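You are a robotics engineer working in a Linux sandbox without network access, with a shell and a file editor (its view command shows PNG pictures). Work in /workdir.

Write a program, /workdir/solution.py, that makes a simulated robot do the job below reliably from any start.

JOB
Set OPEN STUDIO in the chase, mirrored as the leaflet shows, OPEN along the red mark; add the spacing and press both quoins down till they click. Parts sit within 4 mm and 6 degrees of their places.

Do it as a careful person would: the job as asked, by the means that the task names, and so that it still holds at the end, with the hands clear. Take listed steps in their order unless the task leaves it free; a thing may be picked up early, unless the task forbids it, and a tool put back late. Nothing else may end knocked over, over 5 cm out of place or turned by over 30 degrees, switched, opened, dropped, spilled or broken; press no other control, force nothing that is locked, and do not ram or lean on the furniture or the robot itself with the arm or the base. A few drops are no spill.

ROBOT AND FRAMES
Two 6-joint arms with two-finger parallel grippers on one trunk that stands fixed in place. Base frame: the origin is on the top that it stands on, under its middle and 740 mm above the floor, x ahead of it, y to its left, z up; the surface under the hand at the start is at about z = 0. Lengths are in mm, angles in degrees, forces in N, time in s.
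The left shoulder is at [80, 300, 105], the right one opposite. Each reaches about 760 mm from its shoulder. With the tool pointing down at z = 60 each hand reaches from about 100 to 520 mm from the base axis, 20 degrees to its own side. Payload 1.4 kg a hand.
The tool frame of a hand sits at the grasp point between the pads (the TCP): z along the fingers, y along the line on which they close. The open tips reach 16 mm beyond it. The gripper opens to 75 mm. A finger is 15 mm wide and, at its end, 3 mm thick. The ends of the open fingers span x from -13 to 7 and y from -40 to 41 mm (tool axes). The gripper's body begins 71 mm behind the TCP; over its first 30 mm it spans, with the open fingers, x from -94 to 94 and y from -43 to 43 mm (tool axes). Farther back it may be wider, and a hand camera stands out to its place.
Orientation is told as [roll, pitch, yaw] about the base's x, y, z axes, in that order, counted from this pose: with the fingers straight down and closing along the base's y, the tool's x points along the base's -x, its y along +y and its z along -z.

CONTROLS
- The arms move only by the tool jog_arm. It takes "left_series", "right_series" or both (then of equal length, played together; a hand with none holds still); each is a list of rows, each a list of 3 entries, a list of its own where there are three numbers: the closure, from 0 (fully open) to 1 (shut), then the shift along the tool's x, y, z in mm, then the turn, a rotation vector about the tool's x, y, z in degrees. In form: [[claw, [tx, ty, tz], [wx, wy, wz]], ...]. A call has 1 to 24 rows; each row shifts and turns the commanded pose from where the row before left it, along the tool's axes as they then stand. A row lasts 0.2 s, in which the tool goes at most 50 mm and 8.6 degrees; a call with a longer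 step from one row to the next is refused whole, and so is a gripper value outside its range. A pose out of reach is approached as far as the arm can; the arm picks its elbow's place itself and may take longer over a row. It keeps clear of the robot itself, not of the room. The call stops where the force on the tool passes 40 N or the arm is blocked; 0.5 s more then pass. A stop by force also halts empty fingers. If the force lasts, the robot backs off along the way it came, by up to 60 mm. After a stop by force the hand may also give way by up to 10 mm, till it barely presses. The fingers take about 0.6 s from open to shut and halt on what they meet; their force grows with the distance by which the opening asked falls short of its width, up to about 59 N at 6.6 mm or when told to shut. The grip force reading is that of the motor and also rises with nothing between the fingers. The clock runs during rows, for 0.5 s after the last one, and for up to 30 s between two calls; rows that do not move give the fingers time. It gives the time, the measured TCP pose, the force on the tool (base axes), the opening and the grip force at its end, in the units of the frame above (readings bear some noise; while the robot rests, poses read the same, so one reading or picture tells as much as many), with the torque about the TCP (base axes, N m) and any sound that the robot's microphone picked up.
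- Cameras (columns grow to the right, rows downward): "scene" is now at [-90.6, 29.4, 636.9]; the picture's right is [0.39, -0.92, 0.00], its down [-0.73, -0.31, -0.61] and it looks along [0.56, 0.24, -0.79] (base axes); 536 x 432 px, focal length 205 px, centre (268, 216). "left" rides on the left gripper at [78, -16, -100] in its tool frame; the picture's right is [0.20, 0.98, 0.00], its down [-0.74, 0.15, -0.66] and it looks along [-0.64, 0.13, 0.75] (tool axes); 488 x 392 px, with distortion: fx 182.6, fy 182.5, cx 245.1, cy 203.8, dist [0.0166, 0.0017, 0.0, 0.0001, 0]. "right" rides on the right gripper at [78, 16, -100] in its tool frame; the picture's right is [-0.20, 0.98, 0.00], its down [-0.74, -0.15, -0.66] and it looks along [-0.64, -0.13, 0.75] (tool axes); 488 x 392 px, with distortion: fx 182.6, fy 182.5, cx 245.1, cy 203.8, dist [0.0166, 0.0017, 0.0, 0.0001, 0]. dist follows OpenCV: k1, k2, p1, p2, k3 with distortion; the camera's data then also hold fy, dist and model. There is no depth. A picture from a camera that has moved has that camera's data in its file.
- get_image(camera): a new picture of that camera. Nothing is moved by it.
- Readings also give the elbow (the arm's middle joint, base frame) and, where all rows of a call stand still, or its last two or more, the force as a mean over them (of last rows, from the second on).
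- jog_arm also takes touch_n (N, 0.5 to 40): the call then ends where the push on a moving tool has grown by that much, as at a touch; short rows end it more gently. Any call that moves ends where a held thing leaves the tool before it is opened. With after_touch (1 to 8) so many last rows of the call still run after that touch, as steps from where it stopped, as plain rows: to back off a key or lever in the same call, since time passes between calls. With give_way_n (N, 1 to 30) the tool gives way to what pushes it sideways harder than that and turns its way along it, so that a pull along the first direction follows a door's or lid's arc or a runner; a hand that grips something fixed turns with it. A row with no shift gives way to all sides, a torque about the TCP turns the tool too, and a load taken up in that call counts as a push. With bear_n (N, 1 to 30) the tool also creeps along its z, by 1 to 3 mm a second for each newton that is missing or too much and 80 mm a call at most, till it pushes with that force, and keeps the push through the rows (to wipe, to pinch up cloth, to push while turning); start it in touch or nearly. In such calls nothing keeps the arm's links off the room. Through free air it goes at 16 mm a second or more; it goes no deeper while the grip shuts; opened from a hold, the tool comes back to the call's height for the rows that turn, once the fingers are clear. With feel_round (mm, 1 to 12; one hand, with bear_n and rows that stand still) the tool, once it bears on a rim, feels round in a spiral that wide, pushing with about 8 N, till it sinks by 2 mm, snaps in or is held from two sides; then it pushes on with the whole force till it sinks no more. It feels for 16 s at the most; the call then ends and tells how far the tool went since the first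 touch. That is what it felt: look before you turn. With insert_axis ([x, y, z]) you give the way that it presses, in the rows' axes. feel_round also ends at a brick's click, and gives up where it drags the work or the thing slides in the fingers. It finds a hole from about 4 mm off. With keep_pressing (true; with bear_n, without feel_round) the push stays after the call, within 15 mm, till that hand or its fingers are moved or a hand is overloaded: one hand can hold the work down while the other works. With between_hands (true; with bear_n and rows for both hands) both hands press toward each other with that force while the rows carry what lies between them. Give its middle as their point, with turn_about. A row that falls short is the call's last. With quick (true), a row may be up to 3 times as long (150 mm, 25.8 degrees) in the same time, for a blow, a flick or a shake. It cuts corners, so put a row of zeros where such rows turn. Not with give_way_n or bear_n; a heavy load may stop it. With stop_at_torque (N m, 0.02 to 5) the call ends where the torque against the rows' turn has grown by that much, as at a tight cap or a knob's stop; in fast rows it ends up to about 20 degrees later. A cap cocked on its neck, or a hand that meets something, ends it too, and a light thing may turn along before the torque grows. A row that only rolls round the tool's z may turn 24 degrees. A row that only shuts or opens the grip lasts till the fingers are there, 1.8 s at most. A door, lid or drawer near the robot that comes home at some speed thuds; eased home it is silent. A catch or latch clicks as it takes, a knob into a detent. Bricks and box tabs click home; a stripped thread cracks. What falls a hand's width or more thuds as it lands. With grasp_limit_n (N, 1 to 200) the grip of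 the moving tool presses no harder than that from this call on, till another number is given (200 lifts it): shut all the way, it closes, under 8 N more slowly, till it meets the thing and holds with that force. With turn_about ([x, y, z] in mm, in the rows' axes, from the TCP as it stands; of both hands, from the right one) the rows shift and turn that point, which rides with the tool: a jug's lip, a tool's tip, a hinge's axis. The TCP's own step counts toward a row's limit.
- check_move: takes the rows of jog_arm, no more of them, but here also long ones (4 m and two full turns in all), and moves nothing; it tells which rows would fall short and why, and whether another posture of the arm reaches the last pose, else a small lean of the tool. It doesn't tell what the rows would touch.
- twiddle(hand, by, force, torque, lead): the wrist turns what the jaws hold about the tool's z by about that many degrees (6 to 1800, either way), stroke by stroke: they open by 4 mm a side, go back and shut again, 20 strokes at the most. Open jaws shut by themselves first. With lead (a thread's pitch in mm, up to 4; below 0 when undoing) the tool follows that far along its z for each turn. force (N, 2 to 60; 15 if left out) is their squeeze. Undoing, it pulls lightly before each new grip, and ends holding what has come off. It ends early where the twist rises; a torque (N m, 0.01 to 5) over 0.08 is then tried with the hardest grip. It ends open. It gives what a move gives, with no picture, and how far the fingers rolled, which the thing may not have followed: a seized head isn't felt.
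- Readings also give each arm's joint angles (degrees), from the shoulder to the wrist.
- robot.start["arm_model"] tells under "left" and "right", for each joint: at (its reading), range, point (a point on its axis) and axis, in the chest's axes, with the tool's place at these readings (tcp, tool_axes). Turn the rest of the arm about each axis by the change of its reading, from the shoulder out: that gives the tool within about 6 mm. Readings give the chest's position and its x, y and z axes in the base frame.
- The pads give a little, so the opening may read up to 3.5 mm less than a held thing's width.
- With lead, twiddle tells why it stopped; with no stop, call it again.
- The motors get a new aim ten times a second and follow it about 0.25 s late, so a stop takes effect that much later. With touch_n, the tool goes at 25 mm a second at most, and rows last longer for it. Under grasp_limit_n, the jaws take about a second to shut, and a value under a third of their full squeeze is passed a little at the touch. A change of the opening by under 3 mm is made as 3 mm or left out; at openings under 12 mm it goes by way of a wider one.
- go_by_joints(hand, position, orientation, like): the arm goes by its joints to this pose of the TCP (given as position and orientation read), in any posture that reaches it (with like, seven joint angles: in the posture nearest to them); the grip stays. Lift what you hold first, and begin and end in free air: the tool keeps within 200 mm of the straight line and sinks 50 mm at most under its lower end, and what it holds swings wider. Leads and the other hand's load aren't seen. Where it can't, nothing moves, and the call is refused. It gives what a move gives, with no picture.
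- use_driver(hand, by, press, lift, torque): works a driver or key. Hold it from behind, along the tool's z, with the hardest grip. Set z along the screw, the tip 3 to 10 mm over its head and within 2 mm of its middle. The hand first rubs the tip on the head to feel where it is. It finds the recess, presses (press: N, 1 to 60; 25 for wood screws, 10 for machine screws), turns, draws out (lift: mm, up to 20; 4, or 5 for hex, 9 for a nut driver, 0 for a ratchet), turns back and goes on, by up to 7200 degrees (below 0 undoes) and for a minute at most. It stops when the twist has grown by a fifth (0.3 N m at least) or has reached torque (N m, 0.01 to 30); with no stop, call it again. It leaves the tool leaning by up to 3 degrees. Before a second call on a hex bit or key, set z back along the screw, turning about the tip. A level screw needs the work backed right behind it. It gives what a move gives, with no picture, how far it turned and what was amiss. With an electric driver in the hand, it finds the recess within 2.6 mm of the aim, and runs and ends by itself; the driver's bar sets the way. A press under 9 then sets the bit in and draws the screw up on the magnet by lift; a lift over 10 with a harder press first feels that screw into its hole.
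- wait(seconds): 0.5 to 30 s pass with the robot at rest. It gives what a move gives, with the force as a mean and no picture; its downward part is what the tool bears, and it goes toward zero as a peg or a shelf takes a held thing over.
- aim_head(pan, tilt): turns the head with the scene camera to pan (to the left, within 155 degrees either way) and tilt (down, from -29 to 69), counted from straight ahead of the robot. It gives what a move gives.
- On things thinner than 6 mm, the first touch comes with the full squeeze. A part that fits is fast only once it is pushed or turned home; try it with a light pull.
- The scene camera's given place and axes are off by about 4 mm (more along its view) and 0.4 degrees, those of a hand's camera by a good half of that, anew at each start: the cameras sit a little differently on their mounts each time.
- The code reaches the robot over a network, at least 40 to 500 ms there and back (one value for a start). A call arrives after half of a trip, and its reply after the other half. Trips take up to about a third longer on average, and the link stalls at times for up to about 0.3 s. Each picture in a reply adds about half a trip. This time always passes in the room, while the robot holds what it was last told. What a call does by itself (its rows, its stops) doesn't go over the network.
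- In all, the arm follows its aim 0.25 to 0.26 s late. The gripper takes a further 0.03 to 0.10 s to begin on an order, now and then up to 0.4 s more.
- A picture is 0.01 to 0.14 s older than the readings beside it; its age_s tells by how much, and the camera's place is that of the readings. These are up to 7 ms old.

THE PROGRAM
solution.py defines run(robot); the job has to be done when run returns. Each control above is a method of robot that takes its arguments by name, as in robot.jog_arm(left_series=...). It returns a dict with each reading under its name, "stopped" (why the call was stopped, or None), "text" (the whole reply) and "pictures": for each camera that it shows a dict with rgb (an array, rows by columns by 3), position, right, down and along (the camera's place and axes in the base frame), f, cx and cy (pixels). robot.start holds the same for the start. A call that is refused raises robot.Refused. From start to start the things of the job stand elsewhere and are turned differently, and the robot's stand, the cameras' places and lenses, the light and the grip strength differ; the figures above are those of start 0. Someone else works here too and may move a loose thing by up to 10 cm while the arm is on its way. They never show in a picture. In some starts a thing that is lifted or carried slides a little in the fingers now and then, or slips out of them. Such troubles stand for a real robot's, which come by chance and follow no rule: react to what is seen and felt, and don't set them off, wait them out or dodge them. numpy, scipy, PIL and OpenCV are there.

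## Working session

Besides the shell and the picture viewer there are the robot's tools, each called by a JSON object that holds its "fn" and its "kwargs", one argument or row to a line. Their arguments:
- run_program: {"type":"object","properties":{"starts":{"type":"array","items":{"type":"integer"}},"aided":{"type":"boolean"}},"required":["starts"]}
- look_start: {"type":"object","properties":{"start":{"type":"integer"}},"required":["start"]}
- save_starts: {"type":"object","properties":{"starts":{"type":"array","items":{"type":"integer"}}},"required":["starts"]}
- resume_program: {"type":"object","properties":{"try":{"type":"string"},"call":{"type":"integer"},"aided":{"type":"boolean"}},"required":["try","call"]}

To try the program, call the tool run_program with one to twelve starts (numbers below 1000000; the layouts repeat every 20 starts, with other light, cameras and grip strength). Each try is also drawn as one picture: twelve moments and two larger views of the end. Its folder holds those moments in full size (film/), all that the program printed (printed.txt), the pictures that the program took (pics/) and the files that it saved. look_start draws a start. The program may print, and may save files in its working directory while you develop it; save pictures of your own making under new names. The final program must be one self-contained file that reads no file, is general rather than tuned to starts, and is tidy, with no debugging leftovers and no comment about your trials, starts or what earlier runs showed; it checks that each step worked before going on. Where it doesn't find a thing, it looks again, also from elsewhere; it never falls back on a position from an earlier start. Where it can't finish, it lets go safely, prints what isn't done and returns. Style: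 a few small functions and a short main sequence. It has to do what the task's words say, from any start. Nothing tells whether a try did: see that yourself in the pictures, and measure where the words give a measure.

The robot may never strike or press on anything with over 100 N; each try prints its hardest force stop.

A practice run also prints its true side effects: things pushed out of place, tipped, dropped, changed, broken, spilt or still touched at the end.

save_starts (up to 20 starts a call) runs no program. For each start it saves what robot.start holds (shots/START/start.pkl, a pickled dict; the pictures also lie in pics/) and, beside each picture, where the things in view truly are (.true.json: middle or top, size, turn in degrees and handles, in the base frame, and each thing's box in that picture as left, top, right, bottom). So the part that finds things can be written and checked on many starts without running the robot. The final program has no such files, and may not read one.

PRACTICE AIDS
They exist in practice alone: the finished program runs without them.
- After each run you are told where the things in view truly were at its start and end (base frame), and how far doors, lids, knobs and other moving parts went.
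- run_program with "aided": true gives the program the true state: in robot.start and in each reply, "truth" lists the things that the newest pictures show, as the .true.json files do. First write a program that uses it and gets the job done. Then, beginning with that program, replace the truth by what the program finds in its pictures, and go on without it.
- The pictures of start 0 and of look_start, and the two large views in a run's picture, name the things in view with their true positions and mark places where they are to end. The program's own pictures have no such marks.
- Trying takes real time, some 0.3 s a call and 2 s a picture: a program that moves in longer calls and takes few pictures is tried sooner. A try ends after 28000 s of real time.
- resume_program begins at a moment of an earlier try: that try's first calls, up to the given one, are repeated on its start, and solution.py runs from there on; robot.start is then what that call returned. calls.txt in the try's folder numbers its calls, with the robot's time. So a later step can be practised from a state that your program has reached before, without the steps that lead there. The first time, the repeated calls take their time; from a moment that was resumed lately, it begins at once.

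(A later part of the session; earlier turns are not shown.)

{"fn": "run_program", "kwargs": {
  "starts": [0,2,3,4,5,6,7,8,9,11],
  "aided": true
}}

```text
start 0: the program ran to its end; ended at 91 s after 52 calls; force stops 0; side effects: none; picture: runs/007_start0/film.png
truly, at the start (base frame, mm): type chase middle [297.0, 209.0, 17.0], turned -134.0 degrees; blank spacing block middle [329.0, 400.0, 9.0], turned 88.0 degrees; letter o block middle [394.0, 97.0, 21.0], turned 67.0 degrees; letter p block middle [628.0, 394.0, 14.0], turned 37.0 degrees; letter e block middle [390.0, 359.0, 21.0], turned -135.0 degrees; letter n block middle [228.0, -40.0, 21.0], turned 83.0 degrees; blank spacing block middle [339.0, 476.0, 9.0], turned 39.0 degrees; letter s block middle [470.0, 343.0, 21.0], turned 164.0 degrees; letter t block middle [335.0, 69.0, 21.0], turned 87.0 degrees; letter u block middle [526.0, 307.0, 21.0], turned 90.0 degrees; letter i block middle [650.0, 266.0, 19.0], turned -137.0 degrees; letter o block middle [412.0, 414.0, 21.0], turned 63.0 degrees; pale wooden reglet middle [209.0, 17.0, 18.0], turned -135.0 degrees; blue furniture bar middle [180.0, 47.0, 18.0], turned -135.0 degrees; long quoin middle [149.0, 77.0, 20.0], turned -135.0 degrees; short quoin middle [107.0, 79.0, 17.0], turned -46.0 degrees
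truly, at the end (base frame, mm): type chase middle [297.0, 209.0, 17.0], turned -134.0 degrees; blank spacing block middle [329.0, 400.0, 9.0], turned 88.0 degrees; letter p block middle [628.0, 394.0, 14.0], turned 37.0 degrees; letter e block middle [390.0, 359.0, 21.0], turned -135.0 degrees; letter n block middle [228.0, -40.0, 21.0], turned 83.0 degrees; blank spacing block middle [339.0, 476.0, 9.0], turned 39.0 degrees; letter s block middle [470.0, 343.0, 21.0], turned 164.0 degrees; letter t block middle [335.0, 69.0, 21.0], turned 87.0 degrees; letter d block middle [524.0, 443.0, 21.0], turned 85.0 degrees; letter i block middle [650.0, 266.0, 19.0], turned -137.0 degrees; letter o block middle [412.0, 414.0, 21.0], turned 63.0 degrees; pale wooden reglet middle [209.0, 17.0, 18.0], turned -135.0 degrees; blue furniture bar middle [180.0, 47.0, 18.0], turned -135.0 degrees; long quoin middle [149.0, 77.0, 20.0], turned -135.0 degrees; short quoin middle [107.0, 79.0, 17.0], turned -46.0 degrees; type board middle [361.0, 177.0, 5.0], turned -135.0 degrees

start 2: the program ran to its end; ended at 85 s after 54 calls; force stops 0; side effects: none; picture: runs/007_start2/film.png
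truly, at the start (base frame, mm): type chase middle [332.0, 205.0, 17.0], turned -135.0 degrees; blank spacing block middle [331.0, 444.0, 9.0], turned -79.0 degrees; letter o block middle [549.0, 231.0, 21.0], turned 30.0 degrees; letter p block middle [598.0, 369.0, 21.0], turned 41.0 degrees; letter e block middle [390.0, 390.0, 21.0], turned -47.0 degrees; letter n block middle [206.0, -65.0, 21.0], turned -135.0 degrees; blank spacing block middle [451.0, 437.0, 18.0], turned -146.0 degrees; letter s block middle [441.0, 308.0, 21.0], turned -135.0 degrees; letter t block middle [238.0, -22.0, 21.0], turned -120.0 degrees; letter u block middle [668.0, 315.0, 21.0], turned 13.0 degrees; letter i block middle [553.0, 363.0, 21.0], turned -137.0 degrees; letter o block middle [480.0, 350.0, 21.0], turned -131.0 degrees; pale wooden reglet middle [151.0, -114.0, 6.0], turned 148.0 degrees; blue furniture bar middle [180.0, 47.0, 18.0], turned -135.0 degrees; long quoin middle [176.0, 98.0, 17.0], turned -125.0 degrees; short quoin middle [138.0, 166.0, 13.0], turned 88.0 degrees
truly, at the end (base frame, mm): type chase middle [332.0, 205.0, 17.0], turned -135.0 degrees; blank spacing block middle [331.0, 444.0, 9.0], turned -79.0 degrees; letter o block middle [549.0, 231.0, 21.0], turned 30.0 degrees; letter p block middle [598.0, 369.0, 21.0], turned 41.0 degrees; letter e block middle [390.0, 390.0, 21.0], turned -47.0 degrees; letter n block middle [206.0, -65.0, 21.0], turned -135.0 degrees; blank spacing block middle [451.0, 437.0, 18.0], turned -146.0 degrees; letter s block middle [441.0, 308.0, 21.0], turned -135.0 degrees; letter t block middle [238.0, -22.0, 21.0], turned -120.0 degrees; letter u block middle [668.0, 315.0, 21.0], turned 13.0 degrees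; letter d block middle [565.0, 459.0, 14.0], turned -125.0 degrees; letter i block middle [553.0, 363.0, 21.0], turned -137.0 degrees; letter o block middle [480.0, 350.0, 21.0], turned -131.0 degrees; pale wooden reglet middle [151.0, -114.0, 6.0], turned 148.0 degrees; blue furniture bar middle [180.0, 47.0, 18.0], turned -135.0 degrees; long quoin middle [176.0, 98.0, 17.0], turned -125.0 degrees

start 3: the program ran to its end; ended at 60 s after 48 calls; force stops 0; side effects: none; picture: runs/007_start3/film.png
truly, at the start (base frame, mm): type chase middle [323.0, 240.0, 17.0], turned 136.0 degrees; blank spacing block middle [460.0, 419.0, 18.0], turned -112.0 degrees; letter o block middle [560.0, 211.0, 21.0], turned 20.0 degrees; letter p block middle [636.0, 291.0, 21.0], turned -43.0 degrees; letter e block middle [493.0, 589.0, 12.0], turned -141.0 degrees; letter n block middle [270.0, -124.0, 17.0], turned -32.0 degrees; blank spacing block middle [486.0, 478.0, 18.0], turned -22.0 degrees; letter s block middle [397.0, 361.0, 21.0], turned -159.0 degrees; letter t block middle [341.0, -33.0, 21.0], turned -20.0 degrees; letter u block middle [618.0, 408.0, 15.0], turned -93.0 degrees; letter d block middle [533.0, 400.0, 21.0], turned -135.0 degrees; letter i block middle [493.0, 276.0, 21.0], turned -8.0 degrees; letter o block middle [567.0, 450.0, 16.0], turned -156.0 degrees; pale wooden reglet middle [209.0, 17.0, 18.0], turned -135.0 degrees; blue furniture bar middle [180.0, 47.0, 18.0], turned -135.0 degrees; long quoin middle [149.0, 77.0, 20.0], turned -135.0 degrees
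truly, at the end (base frame, mm): type chase middle [323.0, 240.0, 17.0], turned 136.0 degrees; blank spacing block middle [460.0, 419.0, 18.0], turned -112.0 degrees; letter o block middle [560.0, 211.0, 21.0], turned 20.0 degrees; letter p block middle [636.0, 291.0, 21.0], turned -43.0 degrees; letter e block middle [493.0, 589.0, 12.0], turned -141.0 degrees; letter n block middle [270.0, -124.0, 17.0], turned -32.0 degrees; blank spacing block middle [486.0, 478.0, 18.0], turned -22.0 degrees; letter s block middle [397.0, 361.0, 21.0], turned -159.0 degrees; letter t block middle [341.0, -33.0, 21.0], turned -20.0 degrees; letter u block middle [618.0, 408.0, 15.0], turned -93.0 degrees; letter d block middle [533.0, 400.0, 21.0], turned -135.0 degrees; letter i block middle [493.0, 276.0, 21.0], turned -8.0 degrees; letter o block middle [567.0, 450.0, 16.0], turned -156.0 degrees; pale wooden reglet middle [209.0, 17.0, 18.0], turned -135.0 degrees; blue furniture bar middle [180.0, 47.0, 18.0], turned -135.0 degrees; long quoin middle [149.0, 77.0, 20.0], turned -135.0 degrees

start 4: the program ran to its end; ended at 80 s after 47 calls; force stops 0; side effects: none; picture: runs/007_start4/film.png
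truly, at the start (base frame, mm): type chase middle [301.0, 210.0, 17.0], turned 149.0 degrees; blank spacing block middle [554.0, 433.0, 18.0], turned -56.0 degrees; letter o block middle [378.0, 5.0, 21.0], turned 130.0 degrees; letter p block middle [458.0, 285.0, 21.0], turned -115.0 degrees; letter e block middle [484.0, 357.0, 21.0], turned 49.0 degrees; letter n block middle [248.0, -99.0, 21.0], turned -173.0 degrees; blank spacing block middle [343.0, 457.0, 9.0], turned -174.0 degrees; letter s block middle [401.0, 354.0, 21.0], turned -179.0 degrees; letter t block middle [458.0, 96.0, 21.0], turned -16.0 degrees; letter u block middle [540.0, 302.0, 21.0], turned -135.0 degrees; letter d block middle [494.0, 483.0, 21.0], turned 79.0 degrees; letter i block middle [636.0, 316.0, 21.0], turned 3.0 degrees; letter o block middle [484.0, 578.0, 12.0], turned 47.0 degrees; pale wooden reglet middle [213.0, 13.0, 18.0], turned -135.0 degrees; blue furniture bar middle [183.0, 43.0, 18.0], turned -135.0 degrees; long quoin middle [152.0, 73.0, 20.0], turned -135.0 degrees
truly, at the end (base frame, mm): type chase middle [301.0, 210.0, 17.0], turned 149.0 degrees; blank spacing block middle [554.0, 433.0, 18.0], turned -56.0 degrees; letter o block middle [378.0, 5.0, 21.0], turned 130.0 degrees; letter p block middle [458.0, 285.0, 21.0], turned -115.0 degrees; letter e block middle [484.0, 357.0, 21.0], turned 49.0 degrees; letter n block middle [248.0, -99.0, 21.0], turned -173.0 degrees; blank spacing block middle [343.0, 457.0, 9.0], turned -174.0 degrees; letter s block middle [401.0, 354.0, 21.0], turned -179.0 degrees; letter t block middle [458.0, 96.0, 21.0], turned -16.0 degrees; letter u block middle [540.0, 302.0, 21.0], turned -135.0 degrees;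 letter d block middle [494.0, 483.0, 21.0], turned 79.0 degrees; letter i block middle [636.0, 316.0, 21.0], turned 3.0 degrees; letter o block middle [484.0, 578.0, 12.0], turned 47.0 degrees; pale wooden reglet middle [213.0, 13.0, 18.0], turned -135.0 degrees; blue furniture bar middle [183.0, 43.0, 18.0], turned -135.0 degrees; long quoin middle [152.0, 73.0, 20.0], turned -135.0 degrees

start 5: the program ran to its end; ended at 82 s after 52 calls; force stops 0; side effects: none; picture: runs/007_start5/film.png
truly, at the start (base frame, mm): type chase middle [332.0, 205.0, 17.0], turned -135.0 degrees; blank spacing block middle [487.0, 354.0, 18.0], turned -135.0 degrees; letter o block middle [453.0, 108.0, 21.0], turned -3.0 degrees; letter p block middle [632.0, 374.0, 16.0], turned -135.0 degrees; letter e block middle [390.0, 359.0, 21.0], turned -135.0 degrees; letter n block middle [231.0, -108.0, 21.0], turned 15.0 degrees; blank spacing block middle [246.0, 496.0, 9.0], turned 45.0 degrees; letter s block middle [525.0, 488.0, 17.0], turned -172.0 degrees; letter t block middle [353.0, 30.0, 21.0], turned 57.0 degrees; letter u block middle [500.0, 279.0, 21.0], turned 178.0 degrees; letter d block middle [533.0, 400.0, 21.0], turned -135.0 degrees; letter i block middle [607.0, 301.0, 21.0], turned -16.0 degrees; letter o block middle [422.0, 415.0, 21.0], turned -40.0 degrees; pale wooden reglet middle [209.0, 17.0, 18.0], turned -135.0 degrees; blue furniture bar middle [180.0, 47.0, 18.0], turned -135.0 degrees; long quoin middle [149.0, 77.0, 20.0], turned -135.0 degrees
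truly, at the end (base frame, mm): type chase middle [332.0, 205.0, 17.0], turned -135.0 degrees; blank spacing block middle [487.0, 354.0, 18.0], turned -135.0 degrees; letter o block middle [453.0, 108.0, 21.0], turned -3.0 degrees; letter p block middle [632.0, 374.0, 16.0], turned -135.0 degrees; letter e block middle [390.0, 359.0, 21.0], turned -135.0 degrees; letter n block middle [231.0, -108.0, 21.0], turned 15.0 degrees; blank spacing block middle [246.0, 496.0, 9.0], turned 45.0 degrees; letter s block middle [525.0, 488.0, 17.0], turned -172.0 degrees; letter t block middle [353.0, 30.0, 21.0], turned 57.0 degrees; letter u block middle [500.0, 279.0, 21.0], turned 178.0 degrees; letter d block middle [533.0, 400.0, 21.0], turned -135.0 degrees; letter i block middle [607.0, 301.0, 21.0], turned -16.0 degrees; letter o block middle [422.0, 415.0, 21.0], turned -40.0 degrees; pale wooden reglet middle [209.0, 17.0, 18.0], turned -135.0 degrees; blue furniture bar middle [180.0, 47.0, 18.0], turned -135.0 degrees; long quoin middle [149.0, 77.0, 20.0], turned -135.0 degrees

start 6: the program ran to its end; ended at 80 s after 50 calls; force stops 0; side effects: none; picture: runs/007_start6/film.png
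truly, at the start (base frame, mm): type chase middle [332.0, 205.0, 17.0], turned -135.0 degrees; blank spacing block middle [571.0, 458.0, 10.0], turned -170.0 degrees; letter o block middle [342.0, 37.0, 21.0], turned -101.0 degrees; letter p block middle [665.0, 340.0, 18.0], turned -11.0 degrees; letter e block middle [313.0, 437.0, 12.0], turned 47.0 degrees; letter n block middle [192.0, -132.0, 16.0], turned 132.0 degrees; blank spacing block middle [491.0, 470.0, 18.0], turned 137.0 degrees; letter s block middle [441.0, 328.0, 21.0], turned -19.0 degrees; letter t block middle [421.0, 103.0, 21.0], turned 109.0 degrees; letter u block middle [616.0, 401.0, 16.0], turned -163.0 degrees; letter d block middle [482.0, 375.0, 21.0], turned -26.0 degrees; letter i block middle [624.0, 261.0, 21.0], turned 173.0 degrees; letter o block middle [282.0, 485.0, 12.0], turned -50.0 degrees; pale wooden reglet middle [209.0, 17.0, 18.0], turned -135.0 degrees; blue furniture bar middle [180.0, 47.0, 18.0], turned -135.0 degrees; long quoin middle [149.0, 77.0, 20.0], turned -135.0 degrees
truly, at the end (base frame, mm): type chase middle [332.0, 205.0, 17.0], turned -135.0 degrees; letter o block middle [342.0, 37.0, 21.0], turned -101.0 degrees; letter p block middle [665.0, 340.0, 18.0], turned -11.0 degrees; letter n block middle [192.0, -132.0, 16.0], turned 132.0 degrees; letter s block middle [441.0, 328.0, 21.0], turned -19.0 degrees; letter t block middle [421.0, 103.0, 21.0], turned 109.0 degrees; letter u block middle [616.0, 401.0, 16.0], turned -163.0 degrees; letter d block middle [482.0, 375.0, 21.0], turned -26.0 degrees; letter i block middle [624.0, 261.0, 21.0], turned 173.0 degrees; letter o block middle [282.0, 485.0, 12.0], turned -50.0 degrees;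 pale wooden reglet middle [209.0, 17.0, 18.0], turned -135.0 degrees; blue furniture bar middle [180.0, 47.0, 18.0], turned -135.0 degrees; long quoin middle [149.0, 77.0, 20.0], turned -135.0 degrees; short quoin middle [102.0, 149.0, 13.0], turned 135.0 degrees; yellow t-shirt middle [697.0, 506.0, 32.0], its own corners (two of the hem, then the upper outer ends) [[648.0, 435.0, 2.0], [689.0, 503.0, 1.0], [801.0, 470.0, 1.0], [605.0, 518.0, 1.0]], the middle of its top edge [781.0, 550.0, 2.0], 21% lying open; type forme leaflet middle [592.0, 38.0, 133.0], turned -136.0 degrees

start 7: the program ran to its end; ended at 62 s after 48 calls; force stops 0; side effects: none; picture: runs/007_start7/film.png
truly, at the start (base frame, mm): type chase middle [332.0, 205.0, 17.0], turned -135.0 degrees; blank spacing block middle [487.0, 354.0, 18.0], turned -135.0 degrees; letter o block middle [441.0, 99.0, 21.0], turned 89.0 degrees; letter p block middle [511.0, 303.0, 21.0], turned -36.0 degrees; letter e block middle [355.0, 451.0, 12.0], turned 49.0 degrees; letter n block middle [237.0, -59.0, 21.0], turned -70.0 degrees; blank spacing block middle [510.0, 550.0, 9.0], turned -143.0 degrees; letter s block middle [381.0, 347.0, 21.0], turned -125.0 degrees; letter t block middle [383.0, 39.0, 21.0], turned 165.0 degrees; letter u block middle [655.0, 318.0, 21.0], turned -74.0 degrees; letter d block middle [533.0, 400.0, 21.0], turned -135.0 degrees; letter i block middle [492.0, 257.0, 21.0], turned -135.0 degrees; letter o block middle [453.0, 402.0, 21.0], turned -33.0 degrees; pale wooden reglet middle [209.0, 17.0, 18.0], turned -135.0 degrees; blue furniture bar middle [180.0, 47.0, 18.0], turned -135.0 degrees; long quoin middle [149.0, 77.0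, 20.0], turned -135.0 degrees
truly, at the end (base frame, mm): type chase middle [332.0, 205.0, 17.0], turned -135.0 degrees; blank spacing block middle [487.0, 354.0, 18.0], turned -135.0 degrees; letter o block middle [441.0, 99.0, 21.0], turned 89.0 degrees; letter p block middle [511.0, 303.0, 21.0], turned -36.0 degrees; letter e block middle [355.0, 451.0, 12.0], turned 49.0 degrees; letter n block middle [237.0, -59.0, 21.0], turned -70.0 degrees; blank spacing block middle [510.0, 550.0, 9.0], turned -143.0 degrees; letter s block middle [381.0, 347.0, 21.0], turned -125.0 degrees; letter t block middle [383.0, 39.0, 21.0], turned 165.0 degrees; letter u block middle [655.0, 318.0, 21.0], turned -74.0 degrees; letter d block middle [533.0, 400.0, 21.0], turned -135.0 degrees; letter i block middle [492.0, 257.0, 21.0], turned -135.0 degrees; letter o block middle [453.0, 402.0, 21.0], turned -33.0 degrees; pale wooden reglet middle [209.0, 17.0, 18.0], turned -135.0 degrees; blue furniture bar middle [180.0, 47.0, 18.0], turned -135.0 degrees; long quoin middle [149.0, 77.0, 20.0], turned -135.0 degrees

start 8: the program ran to its end; ended at 98 s after 52 calls; force stops 0; side effects: none; picture: runs/007_start8/film.png
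truly, at the start (base frame, mm): type chase middle [332.0, 205.0, 17.0], turned -135.0 degrees; blank spacing block middle [477.0, 348.0, 18.0], turned -19.0 degrees; letter o block middle [409.0, 45.0, 21.0], turned -121.0 degrees; letter p block middle [484.0, 238.0, 21.0], turned -147.0 degrees; letter e block middle [388.0, 434.0, 12.0], turned 64.0 degrees; letter n block middle [190.0, -133.0, 17.0], turned -69.0 degrees; blank spacing block middle [384.0, 347.0, 18.0], turned 33.0 degrees; letter s block middle [349.0, 465.0, 12.0], turned -37.0 degrees; letter t block middle [323.0, 28.0, 21.0], turned 77.0 degrees; letter u block middle [579.0, 370.0, 21.0], turned -13.0 degrees; letter d block middle [525.0, 407.0, 21.0], turned 29.0 degrees; letter i block middle [649.0, 297.0, 21.0], turned -165.0 degrees; letter o block middle [525.0, 583.0, 12.0], turned -2.0 degrees; pale wooden reglet middle [229.0, -30.0, 18.0], turned 97.0 degrees; blue furniture bar middle [180.0, 47.0, 18.0], turned -135.0 degrees; long quoin middle [149.0, 77.0, 20.0], turned -135.0 degrees
truly, at the end (base frame, mm): type chase middle [332.0, 205.0, 17.0], turned -135.0 degrees; blank spacing block middle [477.0, 348.0, 18.0], turned -19.0 degrees; letter o block middle [409.0, 45.0, 21.0], turned -121.0 degrees; letter p block middle [484.0, 238.0, 21.0], turned -147.0 degrees; letter e block middle [388.0, 434.0, 12.0], turned 64.0 degrees; letter n block middle [190.0, -133.0, 17.0], turned -69.0 degrees; blank spacing block middle [384.0, 347.0, 18.0], turned 33.0 degrees; letter s block middle [349.0, 465.0, 12.0], turned -37.0 degrees; letter t block middle [323.0, 28.0, 21.0], turned 77.0 degrees; letter u block middle [579.0, 370.0, 21.0], turned -13.0 degrees;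 letter d block middle [525.0, 407.0, 21.0], turned 29.0 degrees; letter i block middle [649.0, 297.0, 21.0], turned -165.0 degrees; pale wooden reglet middle [258.0, -23.0, 18.0], turned 98.0 degrees; blue furniture bar middle [180.0, 47.0, 18.0], turned -135.0 degrees; long quoin middle [149.0, 77.0, 20.0], turned -135.0 degrees; short quoin middle [137.0, 170.0, 8.0], turned -53.0 degrees

start 9: the program ran to its end; ended at 70 s after 50 calls; force stops 0; side effects: none; picture: runs/007_start9/film.png
truly, at the start (base frame, mm): type chase middle [272.0, 274.0, 17.0], turned 47.0 degrees; blank spacing block middle [358.0, 432.0, 9.0], turned 170.0 degrees; letter o block middle [410.0, 47.0, 21.0], turned 158.0 degrees; letter p block middle [564.0, 355.0, 21.0], turned 78.0 degrees; letter e block middle [390.0, 359.0, 21.0], turned -135.0 degrees; letter n block middle [187.0, -128.0, 17.0], turned 4.0 degrees; blank spacing block middle [465.0, 355.0, 18.0], turned -6.0 degrees; letter s block middle [516.0, 404.0, 21.0], turned -20.0 degrees; letter t block middle [299.0, -54.0, 21.0], turned 133.0 degrees; letter u block middle [523.0, 306.0, 21.0], turned -85.0 degrees; letter d block middle [464.0, 455.0, 21.0], turned -169.0 degrees; letter i block middle [601.0, 281.0, 21.0], turned 97.0 degrees; letter o block middle [436.0, 405.0, 21.0], turned -135.0 degrees; pale wooden reglet middle [151.0, -48.0, 18.0], turned 34.0 degrees; blue furniture bar middle [180.0, 47.0, 18.0], turned -135.0 degrees; long quoin middle [149.0, 77.0, 20.0], turned -135.0 degrees
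truly, at the end (base frame, mm): type chase middle [272.0, 274.0, 17.0], turned 47.0 degrees; blank spacing block middle [358.0, 432.0, 9.0], turned 170.0 degrees; letter o block middle [410.0, 47.0, 21.0], turned 158.0 degrees; letter p block middle [564.0, 355.0, 21.0], turned 78.0 degrees; letter e block middle [390.0, 359.0, 21.0], turned -135.0 degrees; letter n block middle [187.0, -128.0, 17.0], turned 4.0 degrees; blank spacing block middle [465.0, 355.0, 18.0], turned -6.0 degrees; letter t block middle [299.0, -54.0, 21.0], turned 133.0 degrees; letter u block middle [523.0, 306.0, 21.0], turned -85.0 degrees; letter d block middle [464.0, 455.0, 21.0], turned -169.0 degrees; letter i block middle [601.0, 281.0, 21.0], turned 97.0 degrees; letter o block middle [436.0, 405.0, 21.0], turned -135.0 degrees; pale wooden reglet middle [151.0, -48.0, 18.0], turned 34.0 degrees; blue furniture bar middle [180.0, 47.0, 18.0], turned -135.0 degrees; long quoin middle [149.0, 77.0, 20.0], turned -135.0 degrees; short quoin middle [117.0, 166.0, 8.0], turned 158.0 degrees

start 11: the program ran to its end; ended at 65 s after 52 calls; force stops 0; side effects: none; picture: runs/007_start11/film.png
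truly, at the start (base frame, mm): type chase middle [327.0, 233.0, 17.0], turned -132.0 degrees; blank spacing block middle [488.0, 458.0, 18.0], turned 59.0 degrees; letter o block middle [529.0, 142.0, 17.0], turned -47.0 degrees; letter p block middle [645.0, 298.0, 21.0], turned 20.0 degrees; letter e block middle [390.0, 359.0, 21.0], turned -135.0 degrees; letter n block middle [188.0, -122.0, 17.0], turned -140.0 degrees; blank spacing block middle [357.0, 456.0, 9.0], turned -96.0 degrees; letter s block middle [441.0, 308.0, 21.0], turned -135.0 degrees; letter t block middle [364.0, 36.0, 21.0], turned -138.0 degrees; letter u block middle [528.0, 325.0, 21.0], turned -88.0 degrees; letter d block middle [491.0, 381.0, 21.0], turned -31.0 degrees; letter i block middle [638.0, 384.0, 7.0], turned 58.0 degrees; letter o block middle [549.0, 536.0, 12.0], turned -43.0 degrees; pale wooden reglet middle [208.0, -28.0, 18.0], turned -47.0 degrees; blue furniture bar middle [236.0, 130.0, 18.0], turned 136.0 degrees; long quoin middle [149.0, 77.0, 20.0], turned -135.0 degrees
truly, at the end (base frame, mm): type chase middle [327.0, 233.0, 17.0], turned -132.0 degrees; blank spacing block middle [488.0, 458.0, 18.0], turned 59.0 degrees; letter o block middle [529.0, 142.0, 17.0], turned -47.0 degrees; letter p block middle [645.0, 298.0, 21.0], turned 20.0 degrees; letter n block middle [188.0, -122.0, 17.0], turned -140.0 degrees; blank spacing block middle [357.0, 456.0, 9.0], turned -96.0 degrees; letter t block middle [364.0, 36.0, 21.0], turned -138.0 degrees; letter i block middle [638.0, 384.0, 7.0], turned 58.0 degrees; letter o block middle [549.0, 536.0, 12.0], turned -43.0 degrees; pale wooden reglet middle [208.0, -28.0, 18.0], turned -47.0 degrees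; blue furniture bar middle [236.0, 130.0, 18.0], turned 136.0 degrees; long quoin middle [149.0, 77.0, 20.0], turned -135.0 degrees; short quoin middle [100.0, 138.0, 8.0], turned 126.0 degrees; type board middle [361.0, 177.0, 5.0], turned -135.0 degrees; type forme leaflet middle [562.0, 1.0, 133.0], turned -135.0 degrees
```

```bash
cd /workdir; ls; ls dev tmp runs; wc -l dev/*.py; cat dev/base.py
```

```text
dev
pics
runs
shots
solution.py
start0
tmp
dev:
base.py
cam.py
e1.py
e2.py
eng.py
mont.py

runs:
003_start2
004_start12
005_start12
006_start0
006_start2
006_start3
006_start6
007_start0
007_start11
007_start2
007_start3
007_start4
007_start5
007_start6
007_start7
007_start8
007_start9

tmp:
c1.pkl
c1.py
m.png
m2.png
t.py
z.png
   48 dev/base.py
   11 dev/cam.py
   38 dev/e1.py
   50 dev/e2.py
  161 dev/eng.py
   14 dev/mont.py
  322 total
import numpy as np, cv2, pickle, time
from scipy.spatial.transform import Rotation as Rot
R0=np.diag([-1.,1,-1])
def rpy(r,p,y): return Rot.from_euler('xyz',[r,p,y],degrees=True).as_matrix()@R0
def torpy(R): return Rot.from_matrix(R@R0).as_euler('xyz',degrees=True)
def rv(R): return np.degrees(Rot.from_matrix(R).as_rotvec())
def ex(w): return Rot.from_rotvec(np.radians(w)).as_matrix()
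def pose(r,h): return np.array(r[h+'_position'],float), rpy(*r[h+'_orientation'])
def rows_to(p0,Ra,p1,Rb,claw,step=40,turn=8):
    w=rv(Ra.T@Rb); n=int(max(1,np.ceil(np.linalg.norm(p1-p0)/step),np.ceil(np.linalg.norm(w)/turn)))
    rows=[];R=Ra
    for i in range(n):
        rows.append([claw,(R.T@(p1-p0)/n).tolist(),(w/n).tolist()]); R=R@ex(w/n)
    return rows
SH={'left':np.array([60.,300,105]),'right':np.array([60.,-300,105])}
L1,L2,L3,BEND=264.0,252.2,73.9,13.76
TOOL=np.array([44.0,0,166.3])
LIM=np.array([[-148,173],[-88,118],[2,175],[-88,88],[2,178],[-118,118]],float)
def Rz(a): return ex([0,0,a])
def Ry(a): return ex([0,a,0])
def Rx(a): return ex([a,0,0])
def fk(h,q):
    """q: azimuth, shoulder, elbow, wrist pitch, wrist side (0 = in plane), roll."""
    A=Rz(q[0]); Z=np.array([0,0,1.])
    p=SH[h]+A@(np.array([20.,0,0])+Ry(q[1])@Z*L1+Ry(q[1]+q[2]-BEND)@Z*L2+Ry(q[1]+q[2]+q[3])@Z*L3)
    R=A@Ry(q[1]+q[2]+q[3])@Rx(q[4])@Rz(q[5])
    return p+R@TOOL,R
def ik(h,p,R):
    w=p-R@TOOL-SH[h]
    az=np.degrees(np.arctan2(w[1],w[0]))
    M=Rz(-az)@R
    pit,side,roll=Rot.from_matrix(M).as_euler('YXZ',degrees=True)
    pit%=360
    r=np.hypot(w[0],w[1])-20-L3*np.sin(np.radians(pit)); z=w[2]-L3*np.cos(np.radians(pit))
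    c=(r*r+z*z-L1*L1-L2*L2)/(2*L1*L2)
    if abs(c)>0.999: return None
    e=np.arccos(c)
    s=np.degrees(np.arctan2(r,z)-np.arctan2(L2*np.sin(e),L1+L2*np.cos(e)))
    e=np.degrees(e)+BEND
    return np.array([az,s,e,pit-s-e,side,roll])
def feasible(q,m=2):
    return q is not None and abs(q[0])<145 and -88+m<q[1]<118-m and 25<q[2]<175-m and abs(q[3])<88-m and abs(q[4])<88-m and abs(q[5])<118-m
def joint_rows(h,p0,Ra,p1,Rb,claw,step=40,turn=7):
    q0,q1=ik(h,p0,Ra),ik(h,p1,Rb)
    for n in range(1,200):
        P=[fk(h,q0+(q1-q0)*i/n) for i in range(n+1)]
        rows=[[claw,(a[1].T@(b[0]-a[0])).tolist(),rv(a[1].T@b[1]).tolist()] for a,b in zip(P,P[1:])]
        if all(np.linalg.norm(r[1])<=step and np.linalg.norm(r[2])<=turn for r in rows): return rows
```

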